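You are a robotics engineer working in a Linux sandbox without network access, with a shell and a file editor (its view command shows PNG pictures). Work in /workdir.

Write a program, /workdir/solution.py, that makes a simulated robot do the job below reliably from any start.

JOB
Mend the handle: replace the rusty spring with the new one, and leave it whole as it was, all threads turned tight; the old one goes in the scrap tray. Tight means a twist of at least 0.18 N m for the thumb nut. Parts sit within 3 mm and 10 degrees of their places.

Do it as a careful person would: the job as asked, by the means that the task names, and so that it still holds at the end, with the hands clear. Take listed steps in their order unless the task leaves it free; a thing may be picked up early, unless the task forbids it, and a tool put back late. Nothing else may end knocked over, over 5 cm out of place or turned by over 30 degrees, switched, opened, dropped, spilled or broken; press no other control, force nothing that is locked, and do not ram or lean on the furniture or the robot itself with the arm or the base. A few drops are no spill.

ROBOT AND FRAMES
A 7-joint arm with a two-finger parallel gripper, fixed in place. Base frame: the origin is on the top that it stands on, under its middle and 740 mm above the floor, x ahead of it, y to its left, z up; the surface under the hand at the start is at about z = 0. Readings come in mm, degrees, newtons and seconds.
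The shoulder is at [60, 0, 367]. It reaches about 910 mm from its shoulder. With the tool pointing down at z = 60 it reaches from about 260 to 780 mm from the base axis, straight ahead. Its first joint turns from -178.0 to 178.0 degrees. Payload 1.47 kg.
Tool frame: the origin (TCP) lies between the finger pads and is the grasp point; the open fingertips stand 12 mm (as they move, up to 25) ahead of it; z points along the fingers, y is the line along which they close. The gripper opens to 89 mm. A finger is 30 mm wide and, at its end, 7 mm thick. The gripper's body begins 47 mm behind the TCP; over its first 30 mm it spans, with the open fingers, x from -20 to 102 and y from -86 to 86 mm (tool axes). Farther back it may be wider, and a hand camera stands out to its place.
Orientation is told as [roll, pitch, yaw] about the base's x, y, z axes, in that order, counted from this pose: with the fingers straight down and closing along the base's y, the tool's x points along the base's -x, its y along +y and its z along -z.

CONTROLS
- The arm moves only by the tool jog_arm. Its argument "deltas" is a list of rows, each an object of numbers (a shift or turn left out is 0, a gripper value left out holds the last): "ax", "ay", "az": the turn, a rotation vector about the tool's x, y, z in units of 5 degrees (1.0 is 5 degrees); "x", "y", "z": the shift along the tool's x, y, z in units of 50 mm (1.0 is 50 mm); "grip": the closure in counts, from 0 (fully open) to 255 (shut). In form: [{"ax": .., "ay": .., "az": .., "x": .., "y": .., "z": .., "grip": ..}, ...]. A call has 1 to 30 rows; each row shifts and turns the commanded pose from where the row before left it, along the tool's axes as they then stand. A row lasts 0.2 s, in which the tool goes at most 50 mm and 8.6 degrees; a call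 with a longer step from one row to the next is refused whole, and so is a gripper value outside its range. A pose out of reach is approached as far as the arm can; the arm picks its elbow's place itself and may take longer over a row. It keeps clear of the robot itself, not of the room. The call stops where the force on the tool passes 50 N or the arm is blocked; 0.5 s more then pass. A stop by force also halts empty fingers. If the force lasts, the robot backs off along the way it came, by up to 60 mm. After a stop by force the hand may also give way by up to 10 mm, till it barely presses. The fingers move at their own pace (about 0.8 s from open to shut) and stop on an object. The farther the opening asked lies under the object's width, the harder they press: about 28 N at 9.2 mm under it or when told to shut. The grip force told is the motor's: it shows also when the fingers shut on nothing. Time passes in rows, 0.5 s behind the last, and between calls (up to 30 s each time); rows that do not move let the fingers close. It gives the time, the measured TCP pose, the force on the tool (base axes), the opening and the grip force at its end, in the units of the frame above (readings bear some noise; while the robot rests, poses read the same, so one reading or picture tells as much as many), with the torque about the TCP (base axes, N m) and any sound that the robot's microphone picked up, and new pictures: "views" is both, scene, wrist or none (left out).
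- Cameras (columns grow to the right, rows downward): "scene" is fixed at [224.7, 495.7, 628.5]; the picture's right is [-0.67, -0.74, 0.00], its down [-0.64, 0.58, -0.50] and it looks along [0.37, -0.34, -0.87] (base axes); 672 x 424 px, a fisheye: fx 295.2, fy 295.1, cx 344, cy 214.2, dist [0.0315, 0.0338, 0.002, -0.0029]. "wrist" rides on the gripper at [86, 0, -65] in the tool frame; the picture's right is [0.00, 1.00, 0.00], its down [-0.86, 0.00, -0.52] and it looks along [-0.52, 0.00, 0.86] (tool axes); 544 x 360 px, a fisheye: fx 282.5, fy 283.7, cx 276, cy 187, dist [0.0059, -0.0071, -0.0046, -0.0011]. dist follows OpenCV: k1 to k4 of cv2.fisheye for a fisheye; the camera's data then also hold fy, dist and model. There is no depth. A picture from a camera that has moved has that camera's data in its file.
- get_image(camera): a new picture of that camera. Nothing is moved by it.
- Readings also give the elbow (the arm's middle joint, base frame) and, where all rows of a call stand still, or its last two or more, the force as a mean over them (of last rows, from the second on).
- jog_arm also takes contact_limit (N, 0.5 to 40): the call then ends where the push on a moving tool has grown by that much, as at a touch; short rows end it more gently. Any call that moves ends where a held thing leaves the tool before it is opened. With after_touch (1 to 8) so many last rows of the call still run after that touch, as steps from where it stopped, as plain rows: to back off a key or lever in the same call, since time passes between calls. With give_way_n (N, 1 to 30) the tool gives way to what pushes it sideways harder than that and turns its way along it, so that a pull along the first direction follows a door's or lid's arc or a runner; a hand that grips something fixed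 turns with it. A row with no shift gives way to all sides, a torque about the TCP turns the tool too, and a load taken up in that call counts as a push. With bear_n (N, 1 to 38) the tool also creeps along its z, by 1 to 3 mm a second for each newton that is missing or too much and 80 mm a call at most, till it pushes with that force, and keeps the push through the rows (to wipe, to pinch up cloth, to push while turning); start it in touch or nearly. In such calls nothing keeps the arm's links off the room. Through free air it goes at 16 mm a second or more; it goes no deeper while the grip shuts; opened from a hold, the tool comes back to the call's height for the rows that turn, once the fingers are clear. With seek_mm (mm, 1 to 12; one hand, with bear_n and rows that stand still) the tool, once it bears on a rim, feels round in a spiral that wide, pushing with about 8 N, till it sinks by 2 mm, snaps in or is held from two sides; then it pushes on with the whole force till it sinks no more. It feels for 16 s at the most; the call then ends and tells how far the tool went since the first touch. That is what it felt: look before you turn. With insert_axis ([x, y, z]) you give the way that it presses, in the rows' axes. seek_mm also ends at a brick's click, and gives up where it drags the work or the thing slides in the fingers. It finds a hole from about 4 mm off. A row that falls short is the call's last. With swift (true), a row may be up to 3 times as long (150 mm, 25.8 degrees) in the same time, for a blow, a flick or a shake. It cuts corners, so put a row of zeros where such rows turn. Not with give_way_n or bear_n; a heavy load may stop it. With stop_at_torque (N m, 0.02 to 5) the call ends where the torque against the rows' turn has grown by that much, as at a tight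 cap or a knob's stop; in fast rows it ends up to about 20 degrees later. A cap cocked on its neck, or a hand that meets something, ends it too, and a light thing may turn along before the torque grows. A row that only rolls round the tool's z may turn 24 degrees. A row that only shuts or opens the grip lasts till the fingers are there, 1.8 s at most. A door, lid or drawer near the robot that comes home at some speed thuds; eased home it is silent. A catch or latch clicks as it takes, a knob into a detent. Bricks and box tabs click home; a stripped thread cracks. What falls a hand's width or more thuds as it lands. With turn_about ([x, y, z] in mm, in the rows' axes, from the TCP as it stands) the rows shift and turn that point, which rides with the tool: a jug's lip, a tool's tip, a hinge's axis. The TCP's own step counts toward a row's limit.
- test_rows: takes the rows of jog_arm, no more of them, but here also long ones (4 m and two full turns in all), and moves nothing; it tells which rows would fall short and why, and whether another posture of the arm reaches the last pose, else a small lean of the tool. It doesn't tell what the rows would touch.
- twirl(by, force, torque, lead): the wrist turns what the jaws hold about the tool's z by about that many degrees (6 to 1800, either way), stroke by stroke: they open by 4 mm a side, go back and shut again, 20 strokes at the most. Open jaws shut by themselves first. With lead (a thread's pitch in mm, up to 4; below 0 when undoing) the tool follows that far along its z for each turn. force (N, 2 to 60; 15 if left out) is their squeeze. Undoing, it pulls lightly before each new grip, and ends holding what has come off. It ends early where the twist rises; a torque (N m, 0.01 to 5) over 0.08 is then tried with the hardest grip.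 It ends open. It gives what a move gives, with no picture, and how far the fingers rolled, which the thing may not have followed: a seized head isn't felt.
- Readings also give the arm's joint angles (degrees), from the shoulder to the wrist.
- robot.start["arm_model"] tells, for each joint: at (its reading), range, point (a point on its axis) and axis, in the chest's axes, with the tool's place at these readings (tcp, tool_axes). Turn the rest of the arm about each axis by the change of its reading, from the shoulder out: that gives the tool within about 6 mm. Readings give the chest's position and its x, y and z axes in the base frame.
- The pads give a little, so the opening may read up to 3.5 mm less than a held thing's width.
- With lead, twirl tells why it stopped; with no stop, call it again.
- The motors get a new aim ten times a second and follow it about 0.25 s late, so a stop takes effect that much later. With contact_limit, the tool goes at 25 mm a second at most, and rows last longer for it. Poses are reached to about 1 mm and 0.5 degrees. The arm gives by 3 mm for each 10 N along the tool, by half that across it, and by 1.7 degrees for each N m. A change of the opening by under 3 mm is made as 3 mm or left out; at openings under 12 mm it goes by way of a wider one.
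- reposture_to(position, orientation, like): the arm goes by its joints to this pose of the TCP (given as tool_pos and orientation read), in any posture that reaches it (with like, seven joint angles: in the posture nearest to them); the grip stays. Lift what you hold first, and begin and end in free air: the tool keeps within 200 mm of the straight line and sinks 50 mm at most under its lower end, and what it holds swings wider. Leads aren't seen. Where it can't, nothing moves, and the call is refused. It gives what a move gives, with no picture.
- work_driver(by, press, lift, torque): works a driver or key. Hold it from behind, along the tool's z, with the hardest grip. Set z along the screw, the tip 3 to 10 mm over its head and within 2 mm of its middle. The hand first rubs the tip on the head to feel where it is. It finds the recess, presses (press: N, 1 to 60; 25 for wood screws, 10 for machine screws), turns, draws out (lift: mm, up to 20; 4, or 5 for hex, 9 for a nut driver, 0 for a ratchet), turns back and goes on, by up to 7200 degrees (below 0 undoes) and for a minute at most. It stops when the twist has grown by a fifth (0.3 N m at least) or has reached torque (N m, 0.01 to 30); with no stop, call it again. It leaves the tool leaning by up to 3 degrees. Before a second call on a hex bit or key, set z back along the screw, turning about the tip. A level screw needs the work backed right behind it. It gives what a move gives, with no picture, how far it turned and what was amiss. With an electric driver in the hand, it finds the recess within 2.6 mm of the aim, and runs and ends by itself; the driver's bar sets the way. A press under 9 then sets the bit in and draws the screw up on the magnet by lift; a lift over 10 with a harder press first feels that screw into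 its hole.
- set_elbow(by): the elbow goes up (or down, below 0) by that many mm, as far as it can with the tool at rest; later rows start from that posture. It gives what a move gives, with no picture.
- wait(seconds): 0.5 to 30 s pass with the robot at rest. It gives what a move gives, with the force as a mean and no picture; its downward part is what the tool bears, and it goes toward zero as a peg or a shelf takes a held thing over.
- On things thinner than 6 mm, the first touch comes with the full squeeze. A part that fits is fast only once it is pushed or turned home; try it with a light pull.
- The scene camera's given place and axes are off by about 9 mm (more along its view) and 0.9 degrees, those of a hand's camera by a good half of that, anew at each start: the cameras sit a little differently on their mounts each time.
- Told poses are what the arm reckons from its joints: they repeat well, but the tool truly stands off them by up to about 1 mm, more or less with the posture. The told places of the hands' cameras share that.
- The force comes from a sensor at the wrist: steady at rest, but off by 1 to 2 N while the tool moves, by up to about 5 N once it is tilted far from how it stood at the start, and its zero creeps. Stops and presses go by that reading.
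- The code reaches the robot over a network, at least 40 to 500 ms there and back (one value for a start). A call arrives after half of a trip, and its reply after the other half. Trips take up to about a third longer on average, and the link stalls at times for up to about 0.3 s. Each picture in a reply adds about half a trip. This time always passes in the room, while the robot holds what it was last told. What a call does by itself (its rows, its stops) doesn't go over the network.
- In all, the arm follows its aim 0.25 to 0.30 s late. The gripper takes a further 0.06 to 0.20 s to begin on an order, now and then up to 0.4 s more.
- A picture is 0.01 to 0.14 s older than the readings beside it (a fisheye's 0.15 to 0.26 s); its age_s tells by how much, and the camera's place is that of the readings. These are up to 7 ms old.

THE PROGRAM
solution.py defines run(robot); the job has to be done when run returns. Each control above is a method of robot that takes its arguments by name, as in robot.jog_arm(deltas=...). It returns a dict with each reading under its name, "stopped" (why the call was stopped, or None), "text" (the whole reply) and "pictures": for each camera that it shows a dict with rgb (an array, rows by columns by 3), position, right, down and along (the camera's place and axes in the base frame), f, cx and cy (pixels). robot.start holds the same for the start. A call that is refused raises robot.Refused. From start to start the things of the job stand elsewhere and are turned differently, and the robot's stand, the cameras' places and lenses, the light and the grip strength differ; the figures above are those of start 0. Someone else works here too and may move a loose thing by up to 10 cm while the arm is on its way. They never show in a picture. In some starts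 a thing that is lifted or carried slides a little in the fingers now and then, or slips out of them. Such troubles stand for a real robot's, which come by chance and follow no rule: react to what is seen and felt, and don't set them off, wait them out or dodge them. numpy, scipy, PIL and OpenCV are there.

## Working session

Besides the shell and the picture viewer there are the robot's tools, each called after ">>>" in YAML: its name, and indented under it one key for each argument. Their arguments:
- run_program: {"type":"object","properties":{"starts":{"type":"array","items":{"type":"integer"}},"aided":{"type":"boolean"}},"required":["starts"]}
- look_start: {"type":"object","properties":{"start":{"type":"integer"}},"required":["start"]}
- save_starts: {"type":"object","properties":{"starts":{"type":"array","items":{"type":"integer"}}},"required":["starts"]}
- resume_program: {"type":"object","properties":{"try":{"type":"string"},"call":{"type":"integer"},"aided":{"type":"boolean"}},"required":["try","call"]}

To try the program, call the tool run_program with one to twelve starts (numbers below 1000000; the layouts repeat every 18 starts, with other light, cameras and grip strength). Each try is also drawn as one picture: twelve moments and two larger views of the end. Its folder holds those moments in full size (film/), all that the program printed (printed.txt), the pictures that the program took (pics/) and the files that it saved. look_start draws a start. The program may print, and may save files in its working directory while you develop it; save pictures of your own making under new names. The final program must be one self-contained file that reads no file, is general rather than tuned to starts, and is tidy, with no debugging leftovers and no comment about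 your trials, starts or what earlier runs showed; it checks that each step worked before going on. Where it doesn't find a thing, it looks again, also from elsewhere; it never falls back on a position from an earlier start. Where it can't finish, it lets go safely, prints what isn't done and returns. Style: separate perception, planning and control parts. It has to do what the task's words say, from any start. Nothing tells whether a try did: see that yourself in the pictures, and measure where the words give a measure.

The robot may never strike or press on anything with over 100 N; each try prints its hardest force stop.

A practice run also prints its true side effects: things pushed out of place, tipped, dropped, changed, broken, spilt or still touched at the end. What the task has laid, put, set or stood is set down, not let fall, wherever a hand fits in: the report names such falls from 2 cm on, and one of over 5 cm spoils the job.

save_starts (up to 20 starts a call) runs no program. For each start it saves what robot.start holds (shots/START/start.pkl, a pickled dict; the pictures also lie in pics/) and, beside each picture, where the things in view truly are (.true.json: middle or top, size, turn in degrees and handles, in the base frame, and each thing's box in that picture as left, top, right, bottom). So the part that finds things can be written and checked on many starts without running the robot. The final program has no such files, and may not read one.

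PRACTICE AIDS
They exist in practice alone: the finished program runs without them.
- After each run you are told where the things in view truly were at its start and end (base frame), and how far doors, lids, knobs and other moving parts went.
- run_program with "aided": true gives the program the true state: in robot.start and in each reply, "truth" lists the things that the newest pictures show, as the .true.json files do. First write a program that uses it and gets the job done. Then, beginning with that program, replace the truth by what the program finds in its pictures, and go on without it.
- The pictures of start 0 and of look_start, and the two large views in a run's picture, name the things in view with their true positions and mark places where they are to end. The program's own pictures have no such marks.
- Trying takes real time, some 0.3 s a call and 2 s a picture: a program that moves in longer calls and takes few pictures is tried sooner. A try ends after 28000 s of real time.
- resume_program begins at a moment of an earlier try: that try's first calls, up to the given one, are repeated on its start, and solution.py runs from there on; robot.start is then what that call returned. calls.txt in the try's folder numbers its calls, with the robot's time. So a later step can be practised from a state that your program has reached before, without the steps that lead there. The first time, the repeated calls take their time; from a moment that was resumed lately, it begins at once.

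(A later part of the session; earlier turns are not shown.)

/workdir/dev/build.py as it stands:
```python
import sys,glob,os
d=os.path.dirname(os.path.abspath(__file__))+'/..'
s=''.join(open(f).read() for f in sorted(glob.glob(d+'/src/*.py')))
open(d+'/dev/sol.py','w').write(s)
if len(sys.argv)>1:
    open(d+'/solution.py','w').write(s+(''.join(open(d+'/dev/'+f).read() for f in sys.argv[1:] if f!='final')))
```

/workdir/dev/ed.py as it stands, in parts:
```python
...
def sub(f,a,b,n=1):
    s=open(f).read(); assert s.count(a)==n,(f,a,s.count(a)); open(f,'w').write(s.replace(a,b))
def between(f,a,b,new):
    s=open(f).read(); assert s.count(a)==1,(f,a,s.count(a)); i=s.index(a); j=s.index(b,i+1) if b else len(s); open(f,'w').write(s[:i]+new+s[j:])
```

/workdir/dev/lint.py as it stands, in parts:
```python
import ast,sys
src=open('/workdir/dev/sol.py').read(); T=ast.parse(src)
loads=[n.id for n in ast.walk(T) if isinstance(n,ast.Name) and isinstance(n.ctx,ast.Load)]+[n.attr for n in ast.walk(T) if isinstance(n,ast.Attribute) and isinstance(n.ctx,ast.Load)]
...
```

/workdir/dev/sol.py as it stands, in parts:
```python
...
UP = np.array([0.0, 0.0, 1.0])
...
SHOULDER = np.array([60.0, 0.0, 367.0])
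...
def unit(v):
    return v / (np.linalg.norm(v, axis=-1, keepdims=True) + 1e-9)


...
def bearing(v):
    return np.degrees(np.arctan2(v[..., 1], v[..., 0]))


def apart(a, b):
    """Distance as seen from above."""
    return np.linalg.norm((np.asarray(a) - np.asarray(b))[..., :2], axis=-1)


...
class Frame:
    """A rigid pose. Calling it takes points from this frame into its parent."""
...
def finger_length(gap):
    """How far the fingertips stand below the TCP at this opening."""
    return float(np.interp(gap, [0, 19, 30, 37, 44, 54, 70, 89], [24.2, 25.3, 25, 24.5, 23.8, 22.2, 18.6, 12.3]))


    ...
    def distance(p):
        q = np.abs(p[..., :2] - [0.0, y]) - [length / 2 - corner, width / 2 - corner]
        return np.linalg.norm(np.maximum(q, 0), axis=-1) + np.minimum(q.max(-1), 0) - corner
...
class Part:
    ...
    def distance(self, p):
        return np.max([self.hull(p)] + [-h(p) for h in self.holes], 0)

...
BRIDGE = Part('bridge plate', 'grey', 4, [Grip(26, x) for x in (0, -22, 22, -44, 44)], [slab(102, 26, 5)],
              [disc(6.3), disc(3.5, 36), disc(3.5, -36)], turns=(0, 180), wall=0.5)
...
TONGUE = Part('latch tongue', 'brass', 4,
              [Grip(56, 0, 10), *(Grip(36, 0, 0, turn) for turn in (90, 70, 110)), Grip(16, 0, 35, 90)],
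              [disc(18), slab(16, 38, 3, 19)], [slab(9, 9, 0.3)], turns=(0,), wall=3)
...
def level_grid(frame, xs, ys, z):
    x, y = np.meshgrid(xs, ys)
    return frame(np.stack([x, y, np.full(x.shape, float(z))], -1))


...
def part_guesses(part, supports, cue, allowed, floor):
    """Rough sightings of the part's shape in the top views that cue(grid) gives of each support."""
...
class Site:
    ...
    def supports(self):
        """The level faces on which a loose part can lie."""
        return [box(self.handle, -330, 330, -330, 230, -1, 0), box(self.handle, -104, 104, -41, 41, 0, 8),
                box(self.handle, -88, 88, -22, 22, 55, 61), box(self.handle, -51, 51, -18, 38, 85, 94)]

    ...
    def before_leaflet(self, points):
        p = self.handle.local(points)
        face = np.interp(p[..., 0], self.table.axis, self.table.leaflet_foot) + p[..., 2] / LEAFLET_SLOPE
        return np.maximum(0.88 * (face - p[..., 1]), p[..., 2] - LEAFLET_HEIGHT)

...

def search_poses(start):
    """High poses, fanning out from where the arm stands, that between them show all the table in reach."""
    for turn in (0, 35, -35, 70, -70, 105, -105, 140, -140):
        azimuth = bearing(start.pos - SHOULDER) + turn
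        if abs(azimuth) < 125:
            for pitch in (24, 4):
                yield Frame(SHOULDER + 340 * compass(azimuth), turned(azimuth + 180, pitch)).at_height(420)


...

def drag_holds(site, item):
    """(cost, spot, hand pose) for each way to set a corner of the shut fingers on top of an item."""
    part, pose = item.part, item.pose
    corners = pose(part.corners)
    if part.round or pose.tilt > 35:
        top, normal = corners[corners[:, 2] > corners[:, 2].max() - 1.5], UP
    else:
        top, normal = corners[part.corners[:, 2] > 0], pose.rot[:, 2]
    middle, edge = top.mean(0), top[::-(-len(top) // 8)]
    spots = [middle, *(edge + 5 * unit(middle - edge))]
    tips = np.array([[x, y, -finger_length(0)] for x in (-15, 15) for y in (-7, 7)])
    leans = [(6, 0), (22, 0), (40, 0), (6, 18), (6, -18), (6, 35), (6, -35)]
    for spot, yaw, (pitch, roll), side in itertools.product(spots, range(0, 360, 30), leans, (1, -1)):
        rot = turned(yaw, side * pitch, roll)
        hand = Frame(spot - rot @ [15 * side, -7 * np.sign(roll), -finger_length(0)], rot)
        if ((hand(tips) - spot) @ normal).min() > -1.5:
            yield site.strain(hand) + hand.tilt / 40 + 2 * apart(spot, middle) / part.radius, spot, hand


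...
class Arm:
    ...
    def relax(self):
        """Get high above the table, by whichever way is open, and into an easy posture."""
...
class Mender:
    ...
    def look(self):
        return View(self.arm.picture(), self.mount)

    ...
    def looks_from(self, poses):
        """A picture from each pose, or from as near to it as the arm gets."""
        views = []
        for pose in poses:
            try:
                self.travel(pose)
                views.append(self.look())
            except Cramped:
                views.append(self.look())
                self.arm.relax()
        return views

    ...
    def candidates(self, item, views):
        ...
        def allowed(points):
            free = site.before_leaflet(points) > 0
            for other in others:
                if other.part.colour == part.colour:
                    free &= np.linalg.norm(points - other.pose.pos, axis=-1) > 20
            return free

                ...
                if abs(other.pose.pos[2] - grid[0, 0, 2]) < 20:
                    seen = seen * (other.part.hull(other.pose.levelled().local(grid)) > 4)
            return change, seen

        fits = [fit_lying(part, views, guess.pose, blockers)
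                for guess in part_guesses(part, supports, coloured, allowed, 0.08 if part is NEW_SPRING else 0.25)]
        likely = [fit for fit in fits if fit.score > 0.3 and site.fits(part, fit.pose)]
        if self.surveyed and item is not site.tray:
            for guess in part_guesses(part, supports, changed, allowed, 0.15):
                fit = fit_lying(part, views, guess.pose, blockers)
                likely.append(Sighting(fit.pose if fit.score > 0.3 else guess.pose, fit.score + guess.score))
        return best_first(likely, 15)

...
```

```bash
cd /workdir && cat dev/ed.py dev/t34.py dev/t38.py dev/t41.py dev/mk.sh dev/droptest.py
```

```text
A,B,C,D,E=[f'/workdir/src/{x}.py' for x in('a_model','b_perception','c_planning','d_control','e_job')]
def sub(f,a,b,n=1):
    s=open(f).read(); assert s.count(a)==n,(f,a,s.count(a)); open(f,'w').write(s.replace(a,b))
def between(f,a,b,new):
    s=open(f).read(); assert s.count(a)==1,(f,a,s.count(a)); i=s.index(a); j=s.index(b,i+1) if b else len(s); open(f,'w').write(s[:i]+new+s[j:])
from t33 import *
import sol
def pp(F,H): q=H.inverse()@F; return f'{np.round(q.pos).astype(int).tolist()}{np.round(q.angles).astype(int).tolist()}'.replace(' ','')
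def make_site(L,mount,H,c,looks):
    V0=[View(L[i][2],mount) for i,n in looks if 'survey' in n][-10:-3]
    site=Site(H,map_table(V0,H)); T={}
    for l in L[:c['n0']]:
        if l[2].get('pictures'):
            ns=[t for t in l[2].get('truth') or [] if t['name']=='thumb nut']
            for t in l[2].get('truth') or []: T[t['name']]=t
            if len(ns)==2: T['nuts']=ns
    def fr(t,part): 
        f=Frame(t['centre'],turned(t['yaw']))
        if part is NUT: f=f.shifted(3*UP)
        if part is TONGUE: f=f@Frame([0,-10,0])
        return f
    for it,t in zip(site.nuts,T['nuts']): it.pose=fr(t,NUT)
    for it in site.items[2:]:
        if it.part.name in T: it.pose=fr(T[it.part.name],it.part)
    it=dict(bridge=site.bridge,tongue=site.tongue,nut=site.nuts[0],old=site.old_spring,new=site.new_spring)[c['name']]; it.lose()
    return site,it
def all_cases(runs,only=None):
    for run in runs:
        L,mount,H,cs=cases(run); looks=setup(run)[3]
        for c in cs:
            if only and c['res'] not in only: continue
            ts=[t for i,_ in c['looks'][:10] for t in truth(L[i][2],NAME[c['name']])]
            if not ts: continue
            site,it=make_site(L,mount,H,c,looks)
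            yield c,L,mount,site,it,np.array(ts[0]['centre'])
if __name__=='__main__':
  for c,L,mount,site,it,pos in all_cases([f'028_start{s}' for s in (0,1,2,3,5,6)],['FAIL']):
    H=site.handle; print('==',c['run'],c['name'],np.round(H.local(pos)))
    V=[View(L[i][2],mount) for i,_ in c['looks'][3:10]]
    def allowed(p): return site.before_leaflet(p)>0
    gs=part_guesses(it.part,V,site.supports(),site.blockers(),allowed)
    print('  leaflet',site.before_leaflet(pos[None]).round())
    for g in gs:
        f=fit_lying(it.part,V,g,site.blockers())
        if apart(g.pos,pos)<40 or f.score>.3: print('  ',pp(g,H),'->',pp(f.pose,H),round(f.score,2),site.fits(it.part,f.pose))
from t34 import *
import sys
for c,L,mount,site,it,pos in all_cases(sys.argv[2:],sys.argv[1].split(',')):
    H=site.handle; looks=setup(c['run'])[3]
    m=Mender.__new__(Mender); m.site=site; m.surveyed=[View(L[i][2],mount) for i,n in looks if 'survey' in n][-10:-3]
    V=[View(L[i][2],mount) for i,_ in c['looks'][3:10]]
    if 'inspect' in c['looks'][3][1] or len(V)<7: continue
    t=time.time(); cs=m.candidates(it,V); t=time.time()-t
    hit=[k for k,s in enumerate(cs) if apart(s.pose.pos,pos)<22]
    line=f"{c['run'][4:]} {c['name']} {np.round(H.local(pos))} rank {hit[:1]} {[round(float(s.score),2) for s in cs[:3]]} {t:.0f}s"
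    if hit:
        W=sorted([v for v in V if v.sees(pos[None],site.blockers())[0]],key=lambda v:np.linalg.norm(v.camera.pos-pos))[:4]
        f=fit_any_pose(it.part,W,cs[hit[0]].pose,site.blockers()); line+=f' any {pp(f.pose,H)} {f.score:.2f} {site.fits(it.part,f.pose)}'
        it.pose=resting_pose(it.part,f.pose,it.last_pose); t=time.time(); g=plan_grasp(site,it); d=plan_drag(site,it)
        line+=f"\n     grasp {g and (pp(g.hand,H),g.width,g.gap)} drag {d and (pp(d.hand,H),np.round(d.shift@H.rot))} {time.time()-t:.1f}s"
    print(line,flush=True)
from t34 import *
for c,L,mount,site,it,pos in all_cases(sys.argv[1:],['FAIL']):
    H=site.handle; looks=setup(c['run'])[3]
    m=Mender.__new__(Mender); m.site=site; m.surveyed=[View(L[i][2],mount) for i,n in looks if 'survey' in n][-10:-3]
    V=[View(L[i][2],mount) for i,_ in c['looks'][3:10]]
    print(c['run'],c['name'],np.round(H.local(pos)),[(pp(s.pose,H),round(float(s.score),2)) for s in m.candidates(it,V)[:5]])
#!/bin/bash
# mk.sh PLAN SEED
cd /workdir && python3 dev/build.py rec.py droptest.py && sed -i "s/__PLAN__/$1/; s/__SEED__/$2/" solution.py && python3 -m py_compile solution.py


# ---- development: drop one part again and again near the jig, and recover it
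_PLAN=__PLAN__
def _run0(robot):
    m=Mender(robot); m.survey(); s=m.site; arm=m.arm
    rng=np.random.default_rng(int(abs(np.sum(robot.start['pictures']['wrist']['rgb'].astype(int))))+__SEED__)
    order=[*s.nuts,s.bridge,s.tongue,s.old_spring]; by=dict(nut=s.nuts[0],bridge=s.bridge,tongue=s.tongue,old=s.old_spring,new=s.new_spring)
    res=[]
    import builtins; said=[]
    globals()['print']=lambda *a,**k: builtins.print(*a,**k) if k.get('file') else (said.append(a[0]),_w('   # SAID',*a))
    def grab(it): m.locate(it); m.fetch(it)
    try:
      for name,count in _PLAN:
        it=by[name]
        for o in order[:order.index(it)+1 if it in order else 5]:
            if o.pose is not None and o.at(o.seat): m.attempt(m.take_off,o)
        for k in range(count):
            try: m.attempt(grab,it)
            except Trouble as t: res.append(f'{name}:GRABFAIL@{len(_LOG)}'); m.recover(t); break
            ang=rng.uniform(-200,20); r=rng.uniform(10,60) if rng.random()<.55 else rng.uniform(60,115)
            d=s.handle.rot@compass(ang); base=seated_hand(s,it.part,it.seat,m.held).at_height(150)
            twist=rng.uniform(-45,45)*r/110; sign=rng.choice([-1,1])
            p=Frame(base.pos+d*r,turned(base.yaw+twist)); j=int(rng.integers(2))
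            try:
                m.travel(p.shifted(-sign*d*60))
                rows=rows_between(arm.aim_pos,arm.aim_angles,p.pos+sign*d*40,arm.aim_angles,25.1,8); rows[j]['grip']=int((88.9-arm.gap-12)/.349)
                arm._adopt(robot.jog_arm(deltas=rows)); arm.grip(14)
            except Trouble as t: _w('   # natural',t)
            _w('   # DROP',name,k); n0=len(_LOG); said.clear(); last=arm.hand@m.held; m.item=None; it.lose(last)
            try:
                m.recover(Dropped('x')); m.attempt(lambda i:None,it,2); q=s.handle.inverse()@it.pose
                where=f'{np.round(q.pos).astype(int).tolist()}t{q.tilt:.0f}'.replace(' ','')
                _w('   # FOUND',name,where)
                m.attempt(lambda i:(m.take_off(i),m.locate(i)),it,5)
                if said: res.append(f'{name}{where}+{len(said)}/{len(_LOG)-n0}@{n0}')
                _w('   # DONE',name,where,len(said),len(_LOG)-n0)
            except Trouble as t:
                res.append(f'{name}:FAIL@{n0} {t}'); _w('   # FAIL',name,t); m.give_up(t)
                ts=[x for l in _LOG[-120:] if l[2].get('pictures') for x in l[2].get('truth') or [] if x['name']==it.part.name]
                it.pose=Frame(ts[-1]['centre'],turned(ts[-1]['yaw'])) if ts and name!='nut' else Frame([2000,0,0]); break
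      m.withdraw()
    finally:
        builtins.print(' '.join(res))
```

```bash
cd /workdir && cat > /tmp/e.py <<'EOF'
import sys; sys.path.insert(0,'/workdir/dev')
from ed import *
between(C,"def drag_holds(site, item):","    tips = np.array([[x, y, -finger_length(0)]", '''def drag_holds(site, item):
    """(cost, spot, hand pose) for each way to set a corner of the shut fingers on top of an item."""
    part, pose = item.part, item.pose
    if part.round or pose.tilt > 35:
        corners, normal = pose(part.corners), UP
        top = corners[corners[:, 2] > corners[:, 2].max() - 1.5]
        edge = top[::-(-len(top) // 8)]
        spots = np.array([top.mean(0), *(edge + 5 * unit(top.mean(0) - edge))])
    else:
        net = level_grid(Frame(), np.arange(-48, 49, 12), np.arange(-30, 31, 6), part.height / 2).reshape(-1, 3)
        solid, normal = net[part.distance(net) < -4.5], pose.rot[:, 2]
        spots = pose(solid[::-(-len(solid) // 12)])
    middle = spots.mean(0)
''')
sub(E,"            free = site.before_leaflet(points) > 0\n","            free = (site.before_leaflet(points) > 0) & within_range(points)\n")
sub(E,"for guess in part_guesses(part, supports, changed, allowed, 0.15):","for guess in part_guesses(part, supports[:2], changed, allowed, 0.15):")
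sub(C,'''def search_poses(start):''','''def within_range(points):
    """Whether the hand can get down to these spots at all."""
    radius = apart(points, SHOULDER)
    return (radius > 120) & (radius < 800) & (np.abs(bearing(points - SHOULDER)) < 135)


def search_poses(start):''')
sub(E,'''                views.append(self.look())
                self.arm.relax()
        return views''','''                views.append(self.look())
                with contextlib.suppress(Trouble):
                    self.arm.relax()
        return views''')
EOF
python3 /tmp/e.py && python3 dev/build.py && cd dev && python3 - <<'EOF'
from sol import *
for part in (BRIDGE,TONGUE):
    net = level_grid(Frame(), np.arange(-48, 49, 12), np.arange(-30, 31, 6), part.height / 2).reshape(-1, 3)
    solid= net[part.distance(net) < -4.5]; print(len(solid), solid[::-(-len(solid) // 12)][:,:2].tolist()); print(solid[:,:2].tolist())
EOF
```

```text
12 [[-24.0, -6.0], [-12.0, -6.0], [12.0, -6.0], [24.0, -6.0], [-24.0, 0.0], [-12.0, 0.0], [12.0, 0.0], [24.0, 0.0], [-24.0, 6.0], [-12.0, 6.0], [12.0, 6.0], [24.0, 6.0]]
[[-24.0, -6.0], [-12.0, -6.0], [12.0, -6.0], [24.0, -6.0], [-24.0, 0.0], [-12.0, 0.0], [12.0, 0.0], [24.0, 0.0], [-24.0, 6.0], [-12.0, 6.0], [12.0, 6.0], [24.0, 6.0]]
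11 [[0.0, -12.0], [-12.0, -6.0], [12.0, -6.0], [-12.0, 0.0], [12.0, 0.0], [-12.0, 6.0], [12.0, 6.0], [0.0, 12.0], [0.0, 18.0], [0.0, 24.0], [0.0, 30.0]]
[[0.0, -12.0], [-12.0, -6.0], [12.0, -6.0], [-12.0, 0.0], [12.0, 0.0], [-12.0, 6.0], [12.0, 6.0], [0.0, 12.0], [0.0, 18.0], [0.0, 24.0], [0.0, 30.0]]
```

```bash
cd /workdir && cat > /tmp/e.py <<'EOF'
import sys; sys.path.insert(0,'/workdir/dev')
from ed import *
sub(C,"""        net = level_grid(Frame(), np.arange(-48, 49, 12), np.arange(-30, 31, 6), part.height / 2).reshape(-1, 3)
        solid, normal = net[part.distance(net) < -4.5], pose.rot[:, 2]
        spots = pose(solid[::-(-len(solid) // 12)])
""","""        net = level_grid(Frame(), np.arange(-44, 45, 11), np.arange(-30, 31, 6), part.height / 2)
        spots, normal = pose(net[part.distance(net) < -5]), pose.rot[:, 2]
""")
EOF
python3 /tmp/e.py && python3 dev/build.py && cd dev && python3 - <<'EOF'
from sol import *
for part in (BRIDGE,TONGUE):
    net = level_grid(Frame(), np.arange(-44, 45, 11), np.arange(-30, 31, 6), part.height / 2)
    solid= net[part.distance(net) < -5]; print(len(solid), solid[:,:2].astype(int).tolist())
EOF
timeout 560 python3 t41.py 029_start0 029_start1 029_start3
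```

```text
14 [[-44, -6], [-22, -6], [-11, -6], [11, -6], [22, -6], [44, -6], [-22, 0], [22, 0], [-44, 6], [-22, 6], [-11, 6], [11, 6], [22, 6], [44, 6]]
11 [[0, -12], [-11, -6], [11, -6], [-11, 0], [11, 0], [-11, 6], [11, 6], [0, 12], [0, 18], [0, 24], [0, 30]]
029_start0 bridge [-26.  60.  13.] [('[-26,60,12][-3,0,90]', 1.03), ('[-1,14,10][0,0,0]', 0.47), ('[-211,-389,3][0,0,0]', 0.36), ('[-311,198,2][135,0,0]', 0.31), ('[-237,-389,3][1,0,0]', 0.3)]
029_start1 bridge [-35. -76.  32.] [('[51,-28,2][0,0,0]', 0.71), ('[1,-28,3][0,0,0]', 0.63), ('[-159,-170,2][15,0,0]', 0.49), ('[-170,-391,2][0,0,0]', 0.39), ('[-32,13,10][0,0,0]', 0.36)]
029_start3 tongue [21.  0. 76.] [('[-37,13,10][-90,0,0]', 0.63), ('[-17,11,10][75,0,0]', 0.56), ('[15,15,2][90,0,0]', 0.45)]
```

```bash
cd /workdir && md5sum solution.py dev/solution_v5.py && grep -n "within_range\|supports\[:2\]" src/*.py && cat dev/t33.py
```

```text
ff0c252d6697b181e03f0c3afe8a27c7  solution.py
ff0c252d6697b181e03f0c3afe8a27c7  dev/solution_v5.py
src/c_planning.py:159:def within_range(points):
src/e_job.py:92:            free = (site.before_leaflet(points) > 0) & within_range(points)
src/e_job.py:112:            for guess in part_guesses(part, supports[:2], changed, allowed, 0.15):
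from t13 import *
import sys
def cases(run):
    L,mount,H,looks=setup(run); tr=open(f'../runs/{run}/trace.txt').read().split('\n'); out=[]; n=0; cur=None
    for l in tr:
        m=re.match(r'(\d+) ',l)
        if m: n=int(m.group(1))
        if '# DROP' in l: cur=dict(run=run,name=l.split()[2],n0=n,res='?',n1=len(L)); out.append(cur)
        if '# FOUND' in l: cur['found']=l.split()[3]; cur['nf']=n
        if '# FAIL' in l or '# DONE' in l: cur['res']=l.split()[1]; cur['n1']=n
    for c in out: c['looks']=[(i,nm) for i,nm in looks if c['n0']<i<=c['n1']]
    return L,mount,H,out
NAME=dict(bridge='bridge plate',tongue='latch tongue',nut='thumb nut',old='rusty spring',new='new spring')
PART=dict(bridge=BRIDGE,tongue=TONGUE,nut=NUT,old=OLD_SPRING,new=NEW_SPRING)
def rawcrop(rep,v,pos,size=250,mm=75,txt=''):
    c=v.project(pos); r=int(mm*v.focal[0]/np.linalg.norm(v.camera.pos-pos))
    im=cv2.resize(cv2.getRectSubPix(rep['pictures']['wrist']['rgb'][:,:,::-1].copy(),(2*r,2*r),tuple(map(float,c))),(size,size),interpolation=cv2.INTER_CUBIC)
    return cv2.putText(im,txt,(2,14),0,.45,(0,255,0),1)
if __name__=='__main__':
    rows=[]
    for run in sys.argv[1:]:
        L,mount,H,cs=cases(run)
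        for c in cs:
            if c['res']!='FAIL': continue
            ts=[t for i,_ in c['looks'][:10] for t in truth(L[i][2],NAME[c['name']])]
            if not ts: print(run,c['name'],'unseen'); continue
            t=ts[0]; pos=np.array(t['centre']); print(run,c['name'],c['n0'],np.round(H.local(pos)),t['size'],round(wrap(t['yaw']-H.yaw)))
            vs=[(i,View(L[i][2],mount)) for i,_ in c['looks'][:10]]
            vs=[(i,v) for i,v in vs if v.sees(pos[None])[0]]
            vs=[vs[k] for k in np.linspace(0,len(vs)-1,3).astype(int)]
            rows.append(np.hstack([rawcrop(L[i][2],v,pos,txt=f'{run[4:]} {i}') for i,v in vs]))
    if len(rows)%2: rows.append(rows[0]*0)
    cv2.imwrite('/tmp/a.png',np.vstack([np.hstack(rows[i:i+2]) for i in range(0,len(rows),2)]))
```

```bash
cd /workdir/dev && timeout 500 python3 t33.py 029_start1 029_start3
```

```text
029_start1 bridge 476 [-35. -76.  32.] [102.0, 26.0, 4.0] 13
029_start3 tongue 498 [21.  0. 76.] [36.0, 56.0, 4.0] 61
```

View /tmp/a.png

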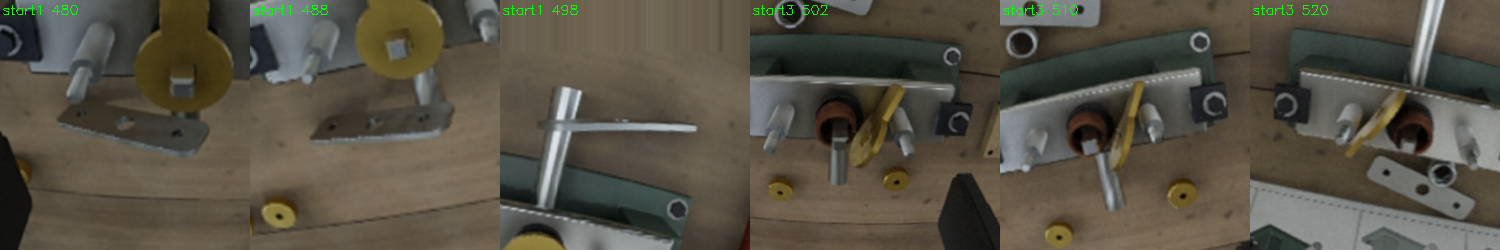

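```bash
cd /workdir && dev/mk.sh "[('nut',3),('bridge',2),('tongue',1),('old',2),('new',3)]" 11 && tail -5 solution.py | cut -c1-120
```

```text
                ts=[x for l in _LOG[-120:] if l[2].get('pictures') for x in l[2].get('truth') or [] if x['name']==it.par
                it.pose=Frame(ts[-1]['centre'],turned(ts[-1]['yaw'])) if ts and name!='nut' else Frame([2000,0,0]); brea
      m.withdraw()
    finally:
        builtins.print(' '.join(res))
```

>>> run_program:
  starts: [0,1,2,3,5,6]
  aided: true

```text
start 0: the program ran to its end; ended at 5679 s after 2214 calls; force stops 0; side effects: none; picture: runs/032_start0/film.png
truly, at the start (base frame, mm): new spring middle [494.0, 161.0, 8.0], turned -41.0 degrees; latch tongue middle [448.0, 33.0, 87.0], turned -135.0 degrees; bridge plate middle [441.0, 40.0, 92.0], turned -135.0 degrees; thumb nut middle [466.0, 66.0, 102.0], turned -135.0 degrees; thumb nut middle [415.0, 15.0, 102.0], turned -135.0 degrees; handle scrap top [561.0, 210.0, 4.0], turned -132.0 degrees; handle leaflet middle [563.0, -108.0, 133.0], turned -134.0 degrees; scrap tray middle [561.0, 210.0, 12.0], turned -132.0 degrees
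truly, at the end (base frame, mm): 
nut:FAIL@60 the thumb nut was not found new:FAIL@891 the new spring was not seen from close by

start 1: the program ran to its end; ended at 3214 s after 1170 calls; force stops 1, the hardest at 50 N; side effects: none; picture: runs/032_start1/film.png
truly, at the start (base frame, mm): spring seat middle [340.0, -183.0, 65.0], turned 180.0 degrees; new spring middle [168.0, -247.0, 8.0], turned -31.0 degrees; latch tongue middle [340.0, -193.0, 87.0], turned 180.0 degrees; bridge plate middle [340.0, -183.0, 92.0], turned -180.0 degrees; thumb nut middle [376.0, -183.0, 102.0], turned -180.0 degrees; thumb nut middle [304.0, -183.0, 102.0], turned -180.0 degrees; rusty spring middle [340.0, -183.0, 77.0], turned 180.0 degrees; handle scrap top [545.0, -148.0, 4.0], turned -177.0 degrees; scrap tray middle [545.0, -148.0, 12.0], turned -177.0 degrees
truly, at the end (base frame, mm): spring seat middle [340.0, -183.0, 65.0], turned -180.0 degrees; new spring middle [361.0, -149.0, 19.0], turned -101.0 degrees; latch tongue middle [368.0, -94.0, 2.0], turned 178.0 degrees; bridge plate middle [540.0, -304.0, 2.0], turned 0.0 degrees; thumb nut middle [500.0, -23.0, 8.0], turned 180.0 degrees; thumb nut middle [401.0, -61.0, 13.0], turned 6.0 degrees; rusty spring middle [478.0, 54.0, 8.0], turned -69.0 degrees; handle scrap top [553.0, -146.0, 4.0], turned -173.0 degrees; handle leaflet middle [218.0, -428.0, 133.0], turned -170.0 degrees; scrap tray middle [553.0, -146.0, 12.0], turned -173.0 degrees
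new:FAIL@774 there is no room to grip the new spring

start 2: the program ran to its end; ended at 2392 s after 1015 calls; force stops 0; side effects: none; picture: runs/032_start2/film.png
truly, at the start (base frame, mm): new spring middle [322.0, 250.0, 8.0], turned -151.0 degrees; latch tongue middle [293.0, 390.0, 87.0], turned -90.0 degrees; bridge plate middle [283.0, 390.0, 92.0], turned -90.0 degrees; thumb nut middle [283.0, 426.0, 102.0], turned -90.0 degrees; thumb nut middle [283.0, 354.0, 102.0], turned -90.0 degrees; handle scrap top [248.0, 595.0, 4.0], turned -87.0 degrees; handle leaflet middle [530.0, 475.0, 133.0], turned -81.0 degrees
truly, at the end (base frame, mm):

start 3: the program ran to its end; ended at 2406 s after 1049 calls; force stops 0; side effects: none; picture: runs/032_start3/film.png
truly, at the start (base frame, mm): spring seat middle [490.0, -283.0, 65.0], turned 180.0 degrees; new spring middle [535.0, -337.0, 8.0], turned 91.0 degrees; latch tongue middle [490.0, -293.0, 87.0], turned 180.0 degrees; bridge plate middle [490.0, -283.0, 92.0], turned -180.0 degrees; thumb nut middle [526.0, -283.0, 102.0], turned -180.0 degrees; thumb nut middle [454.0, -283.0, 102.0], turned -180.0 degrees; handle scrap top [695.0, -248.0, 4.0], turned -177.0 degrees; handle leaflet middle [466.0, -486.0, 133.0], turned 179.0 degrees; scrap tray middle [695.0, -248.0, 12.0], turned -177.0 degrees
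truly, at the end (base frame, mm): 
tongue[28,69,5]t10+1/122@453 old[115,23,12]t90+1/94@680

start 5: the program ran to its end; ended at 3650 s after 1523 calls; force stops 0; side effects: none; picture: runs/032_start5/film.png
truly, at the start (base frame, mm): new spring middle [295.0, 84.0, 8.0], turned -152.0 degrees; latch tongue middle [306.0, -38.0, 87.0], turned -135.0 degrees; bridge plate middle [299.0, -30.0, 92.0], turned -135.0 degrees; thumb nut middle [325.0, -5.0, 102.0], turned -135.0 degrees; thumb nut middle [274.0, -56.0, 102.0], turned -135.0 degrees; handle scrap top [419.0, 139.0, 4.0], turned -132.0 degrees; handle leaflet middle [476.0, -160.0, 133.0], turned -134.0 degrees; scrap tray middle [419.0, 139.0, 12.0], turned -132.0 degrees
truly, at the end (base frame, mm): spring seat middle [300.0, -31.0, 65.0], turned -135.0 degrees; new spring middle [84.0, -133.0, 11.0], turned 64.0 degrees; latch tongue middle [363.0, 303.0, 2.0], turned -135.0 degrees; bridge plate middle [295.0, 62.0, 2.0], turned -133.0 degrees; thumb nut middle [314.0, 210.0, 8.0], turned -137.0 degrees; thumb nut middle [160.0, 193.0, 13.0], turned 89.0 degrees; rusty spring middle [459.0, 39.0, 8.0], turned -158.0 degrees; handle scrap top [419.0, 140.0, 4.0], turned -133.0 degrees; red lock lever middle [42.0, -384.0, 23.0], turned -135.0 degrees; blue lock lever middle [-2.0, -341.0, 23.0], turned -135.0 degrees; purple lock lever middle [-28.0, -455.0, 23.0], turned -135.0 degrees; green lock lever middle [-44.0, -298.0, 23.0], turned -135.0 degrees; black lock lever middle [-71.0, -412.0, 23.0], turned -135.0 degrees
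new:FAIL@1015 there is no room to grip the new spring

start 6: the program ran to its end; ended at 4898 s after 1786 calls; force stops 0; side effects: hd rusty was dropped, not set down; picture: runs/032_start6/film.png
truly, at the start (base frame, mm): spring seat middle [510.0, 183.0, 65.0], turned 0.0 degrees; new spring middle [484.0, 215.0, 16.0], turned -13.0 degrees; latch tongue middle [510.0, 193.0, 87.0], turned 0.0 degrees; bridge plate middle [510.0, 183.0, 92.0], turned 0.0 degrees; thumb nut middle [474.0, 183.0, 102.0], turned 0.0 degrees; thumb nut middle [546.0, 183.0, 102.0], turned 0.0 degrees; rusty spring middle [510.0, 183.0, 77.0], turned 0.0 degrees; handle scrap top [305.0, 148.0, 4.0], turned 3.0 degrees; scrap tray middle [305.0, 148.0, 12.0], turned 3.0 degrees; handle leaflet middle [516.0, 433.0, 133.0], turned -1.0 degrees
truly, at the end (base frame, mm): spring seat middle [510.0, 182.0, 65.0], turned 0.0 degrees; new spring middle [496.0, 102.0, 8.0], turned 19.0 degrees; latch tongue middle [557.0, 113.0, 2.0], turned 25.0 degrees; bridge plate middle [671.0, 2.0, 2.0], turned 0.0 degrees; thumb nut middle [575.0, 75.0, 8.0], turned -22.0 degrees; thumb nut middle [512.0, 23.0, 8.0], turned -7.0 degrees; rusty spring middle [460.0, 90.0, 8.0], turned -17.0 degrees; handle scrap top [305.0, 148.0, 4.0], turned 3.0 degrees; scrap tray middle [305.0, 148.0, 12.0], turned 3.0 degrees; handle leaflet middle [516.0, 433.0, 133.0], turned -1.0 degrees
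new:GRABFAIL@1732
```

```bash
cd /workdir && cp dev/solution_v5.py solution.py; for s in 0 1 2 3 5 6; do echo "== $s"; grep -n "# \(DROP\|FOUND\|DONE\|FAIL\|SAID\|natural\)" runs/032_start$s/trace.txt | cut -c1-110 | sed 's/^[0-9]*: *# //' | tr '\n' '|' ; echo; done; cd dev; timeout 500 python3 t33.py 032_start0 032_start1 032_start5
```

```text
== 0
DROP nut 0|SAID thumb nut: the thumb nut was not found|SAID thumb nut: the thumb nut was not found|FAIL nut the thumb nut was not found|DROP bridge 0|FOUND bridge [5,67,2]t0|DONE bridge [5,67,2]t0 0 35|SAID bridge plate: the part slipped out of the fingers|DROP bridge 1|FOUND bridge [67,-88,2]t0|DONE bridge [67,-88,2]t0 0 34|DROP tongue 0|FOUND tongue [-42,70,2]t0|DONE tongue [-42,70,2]t0 0 35|DROP old 0|FOUND old [-71,-73,8]t0|DONE old [-71,-73,8]t0 0 34|DROP old 1|FOUND old [57,-65,12]t90|DONE old [57,-65,12]t90 0 49|DROP new 0|FOUND new [95,-67,12]t0|DONE new [95,-67,12]t0 0 89|DROP new 1|SAID new spring: the new spring was not found|FOUND new [-62,42,24]t90|SAID new spring: the new spring was not seen from close by|SAID new spring: the new spring was not found|SAID new spring: the new spring was not found|SAID new spring: the new spring was not found|SAID new spring: the new spring was not seen from close by|FAIL new the new spring was not seen from close by|
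== 1
DROP nut 0|FOUND nut [-125,-76,7]t180|DONE nut [-125,-76,7]t180 0 48|DROP nut 1|FOUND nut [20,8,104]t0|DONE nut [20,8,104]t0 0 30|natural the arm did not reach its pose|DROP nut 2|FOUND nut [158,-75,13]t51|DONE nut [158,-75,13]t51 0 55|DROP bridge 0|FOUND bridge [-46,-160,2]t0|DONE bridge [-46,-160,2]t0 0 34|DROP bridge 1|FOUND bridge [-124,-8,6]t16|DONE bridge [-124,-8,6]t16 0 106|DROP tongue 0|FOUND tongue [-28,-99,2]t0|DONE tongue [-28,-99,2]t0 0 34|DROP old 0|FOUND old [-88,-99,12]t90|DONE old [-88,-99,12]t90 0 51|DROP old 1|FOUND old [138,-101,9]t90|DONE old [138,-101,9]t90 0 50|DROP new 0|FOUND new [-9,9,25]t90|SAID new spring: there is no room to grip the new spring|SAID new spring: there is no room to grip the new spring|SAID new spring: the new spring was not found|SAID new spring: the new spring was not found|SAID new spring: there is no room to grip the new spring|FAIL new there is no room to grip the new spring|
== 2
DROP nut 0|FOUND nut [14,-201,13]t90|DONE nut [14,-201,13]t90 0 47|DROP nut 1|FOUND nut [77,-199,10]t0|DONE nut [77,-199,10]t0 0 37|DROP nut 2|FOUND nut [-170,-172,12]t45|DONE nut [-170,-172,12]t45 0 49|DROP bridge 0|FOUND bridge [138,126,2]t0|DONE bridge [138,126,2]t0 0 34|DROP bridge 1|FOUND bridge [90,-133,2]t0|DONE bridge [90,-133,2]t0 0 34|DROP tongue 0|FOUND tongue [197,36,2]t0|DONE tongue [197,36,2]t0 0 34|DROP old 0|FOUND old [-27,-143,8]t90|DONE old [-27,-143,8]t90 0 47|DROP old 1|FOUND old [-252,-103,12]t90|DONE old [-252,-103,12]t90 0 51|DROP new 0|FOUND new [-153,-115,8]t0|DONE new [-153,-115,8]t0 0 34|DROP new 1|FOUND new [-146,-100,12]t90|DONE new [-146,-100,12]t90 0 47|DROP new 2|FOUND new [13,-143,8]t90|DONE new [13,-143,8]t90 0 96|
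== 3
SAID thumb nut: the part slipped out of the fingers|DROP nut 0|FOUND nut [-107,-263,5]t180|DONE nut [-107,-263,5]t180 0 51|DROP nut 1|FOUND nut [154,41,10]t0|DONE nut [154,41,10]t0 0 34|DROP nut 2|FOUND nut [172,-81,13]t90|DONE nut [172,-81,13]t90 0 48|DROP bridge 0|FOUND bridge [201,-152,2]t0|DONE bridge [201,-152,2]t0 0 34|DROP bridge 1|FOUND bridge [-58,-123,2]t0|DONE bridge [-58,-123,2]t0 0 34|DROP tongue 0|FOUND tongue [28,69,5]t10|SAID latch tongue: there is no room to grip the latch tongue|DONE tongue [28,69,5]t10 1 122|DROP old 0|FOUND old [163,-85,8]t0|DONE old [163,-85,8]t0 0 34|DROP old 1|FOUND old [115,23,12]t90|SAID rusty spring: the part slipped out of the fingers|DONE old [115,23,12]t90 1 94|DROP new 0|FOUND new [-115,-6,8]t0|DONE new [-115,-6,8]t0 0 34|DROP new 1|FOUND new [-96,-30,18]t20|DONE new [-96,-30,18]t20 0 51|DROP new 2|FOUND new [137,-313,12]t90|DONE new [137,-313,12]t90 0 50|
== 5
DROP nut 0|FOUND nut [69,109,12]t46|DONE nut [69,109,12]t46 0 108|DROP nut 1|FOUND nut [-79,-331,10]t0|DONE nut [-79,-331,10]t0 0 36|natural the arm did not reach its pose|DROP nut 2|FOUND nut [-100,-241,7]t180|DONE nut [-100,-241,7]t180 0 57|natural the arm did not reach its pose|DROP bridge 0|FOUND bridge [-22,-145,2]t0|DONE bridge [-22,-145,2]t0 0 37|DROP bridge 1|FOUND bridge [-62,-69,2]t0|DONE bridge [-62,-69,2]t0 0 34|DROP tongue 0|FOUND tongue [-26,-85,7]t0|DONE tongue [-26,-85,7]t0 0 183|DROP old 0|FOUND old [52,78,12]t90|DONE old [52,78,12]t90 0 54|natural the arm did not reach its pose|DROP old 1|FOUND old [9,-117,5]t0|DONE old [9,-117,5]t0 0 90|DROP new 0|FOUND new [-148,43,8]t0|DONE new [-148,43,8]t0 0 34|DROP new 1|FOUND new [221,-83,12]t90|SAID new spring: there is no room to grip the new spring|SAID new spring: the new spring was not found|SAID new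 spring: there is no room to grip the new spring|SAID new spring: there is no room to grip the new spring|SAID new spring: there is no room to grip the new spring|FAIL new there is no room to grip the new spring|
== 6
DROP nut 0|FOUND nut [-22,89,5]t180|DONE nut [-22,89,5]t180 0 51|DROP nut 1|FOUND nut [30,-2,106]t54|DONE nut [30,-2,106]t54 0 30|SAID thumb nut: the part slipped out of the fingers|DROP nut 2|FOUND nut [107,-79,12]t40|DONE nut [107,-79,12]t40 0 47|DROP bridge 0|FOUND bridge [41,-92,13]t90|DONE bridge [41,-92,13]t90 0 95|DROP bridge 1|FOUND bridge [-113,-80,5]t4|DONE bridge [-113,-80,5]t4 0 79|DROP tongue 0|FOUND tongue [50,-79,2]t0|DONE tongue [50,-79,2]t0 0 35|DROP old 0|FOUND old [-11,57,8]t0|DONE old [-11,57,8]t0 0 34|DROP old 1|FOUND old [-38,-75,8]t0|DONE old [-38,-75,8]t0 0 35|DROP new 0|FOUND new [-16,-76,8]t0|DONE new [-16,-76,8]t0 0 35|SAID new spring: there is no room to grip the new spring|SAID new spring: there is no room to grip the new spring|SAID new spring: there is no room to grip the new spring|SAID new spring: there is no room to grip the new spring|SAID new spring: there is no room to grip the new spring|SAID new spring: there is no room to grip the new spring|SAID new spring: there is no room to grip the new spring|SAID new spring: there is no room to grip the new spring|
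032_start0 nut 59 [-37.   0. 102.] [27.0, 27.0, 15.0] 0
032_start0 new 890 [ 79. -87.  12.] [24.0, 24.0, 16.0] 159
032_start1 new 773 [-21. -34.  19.] [24.0, 24.0, 16.0] 79
032_start5 new 1014 [225. -80.  11.] [24.0, 24.0, 16.0] -161
```

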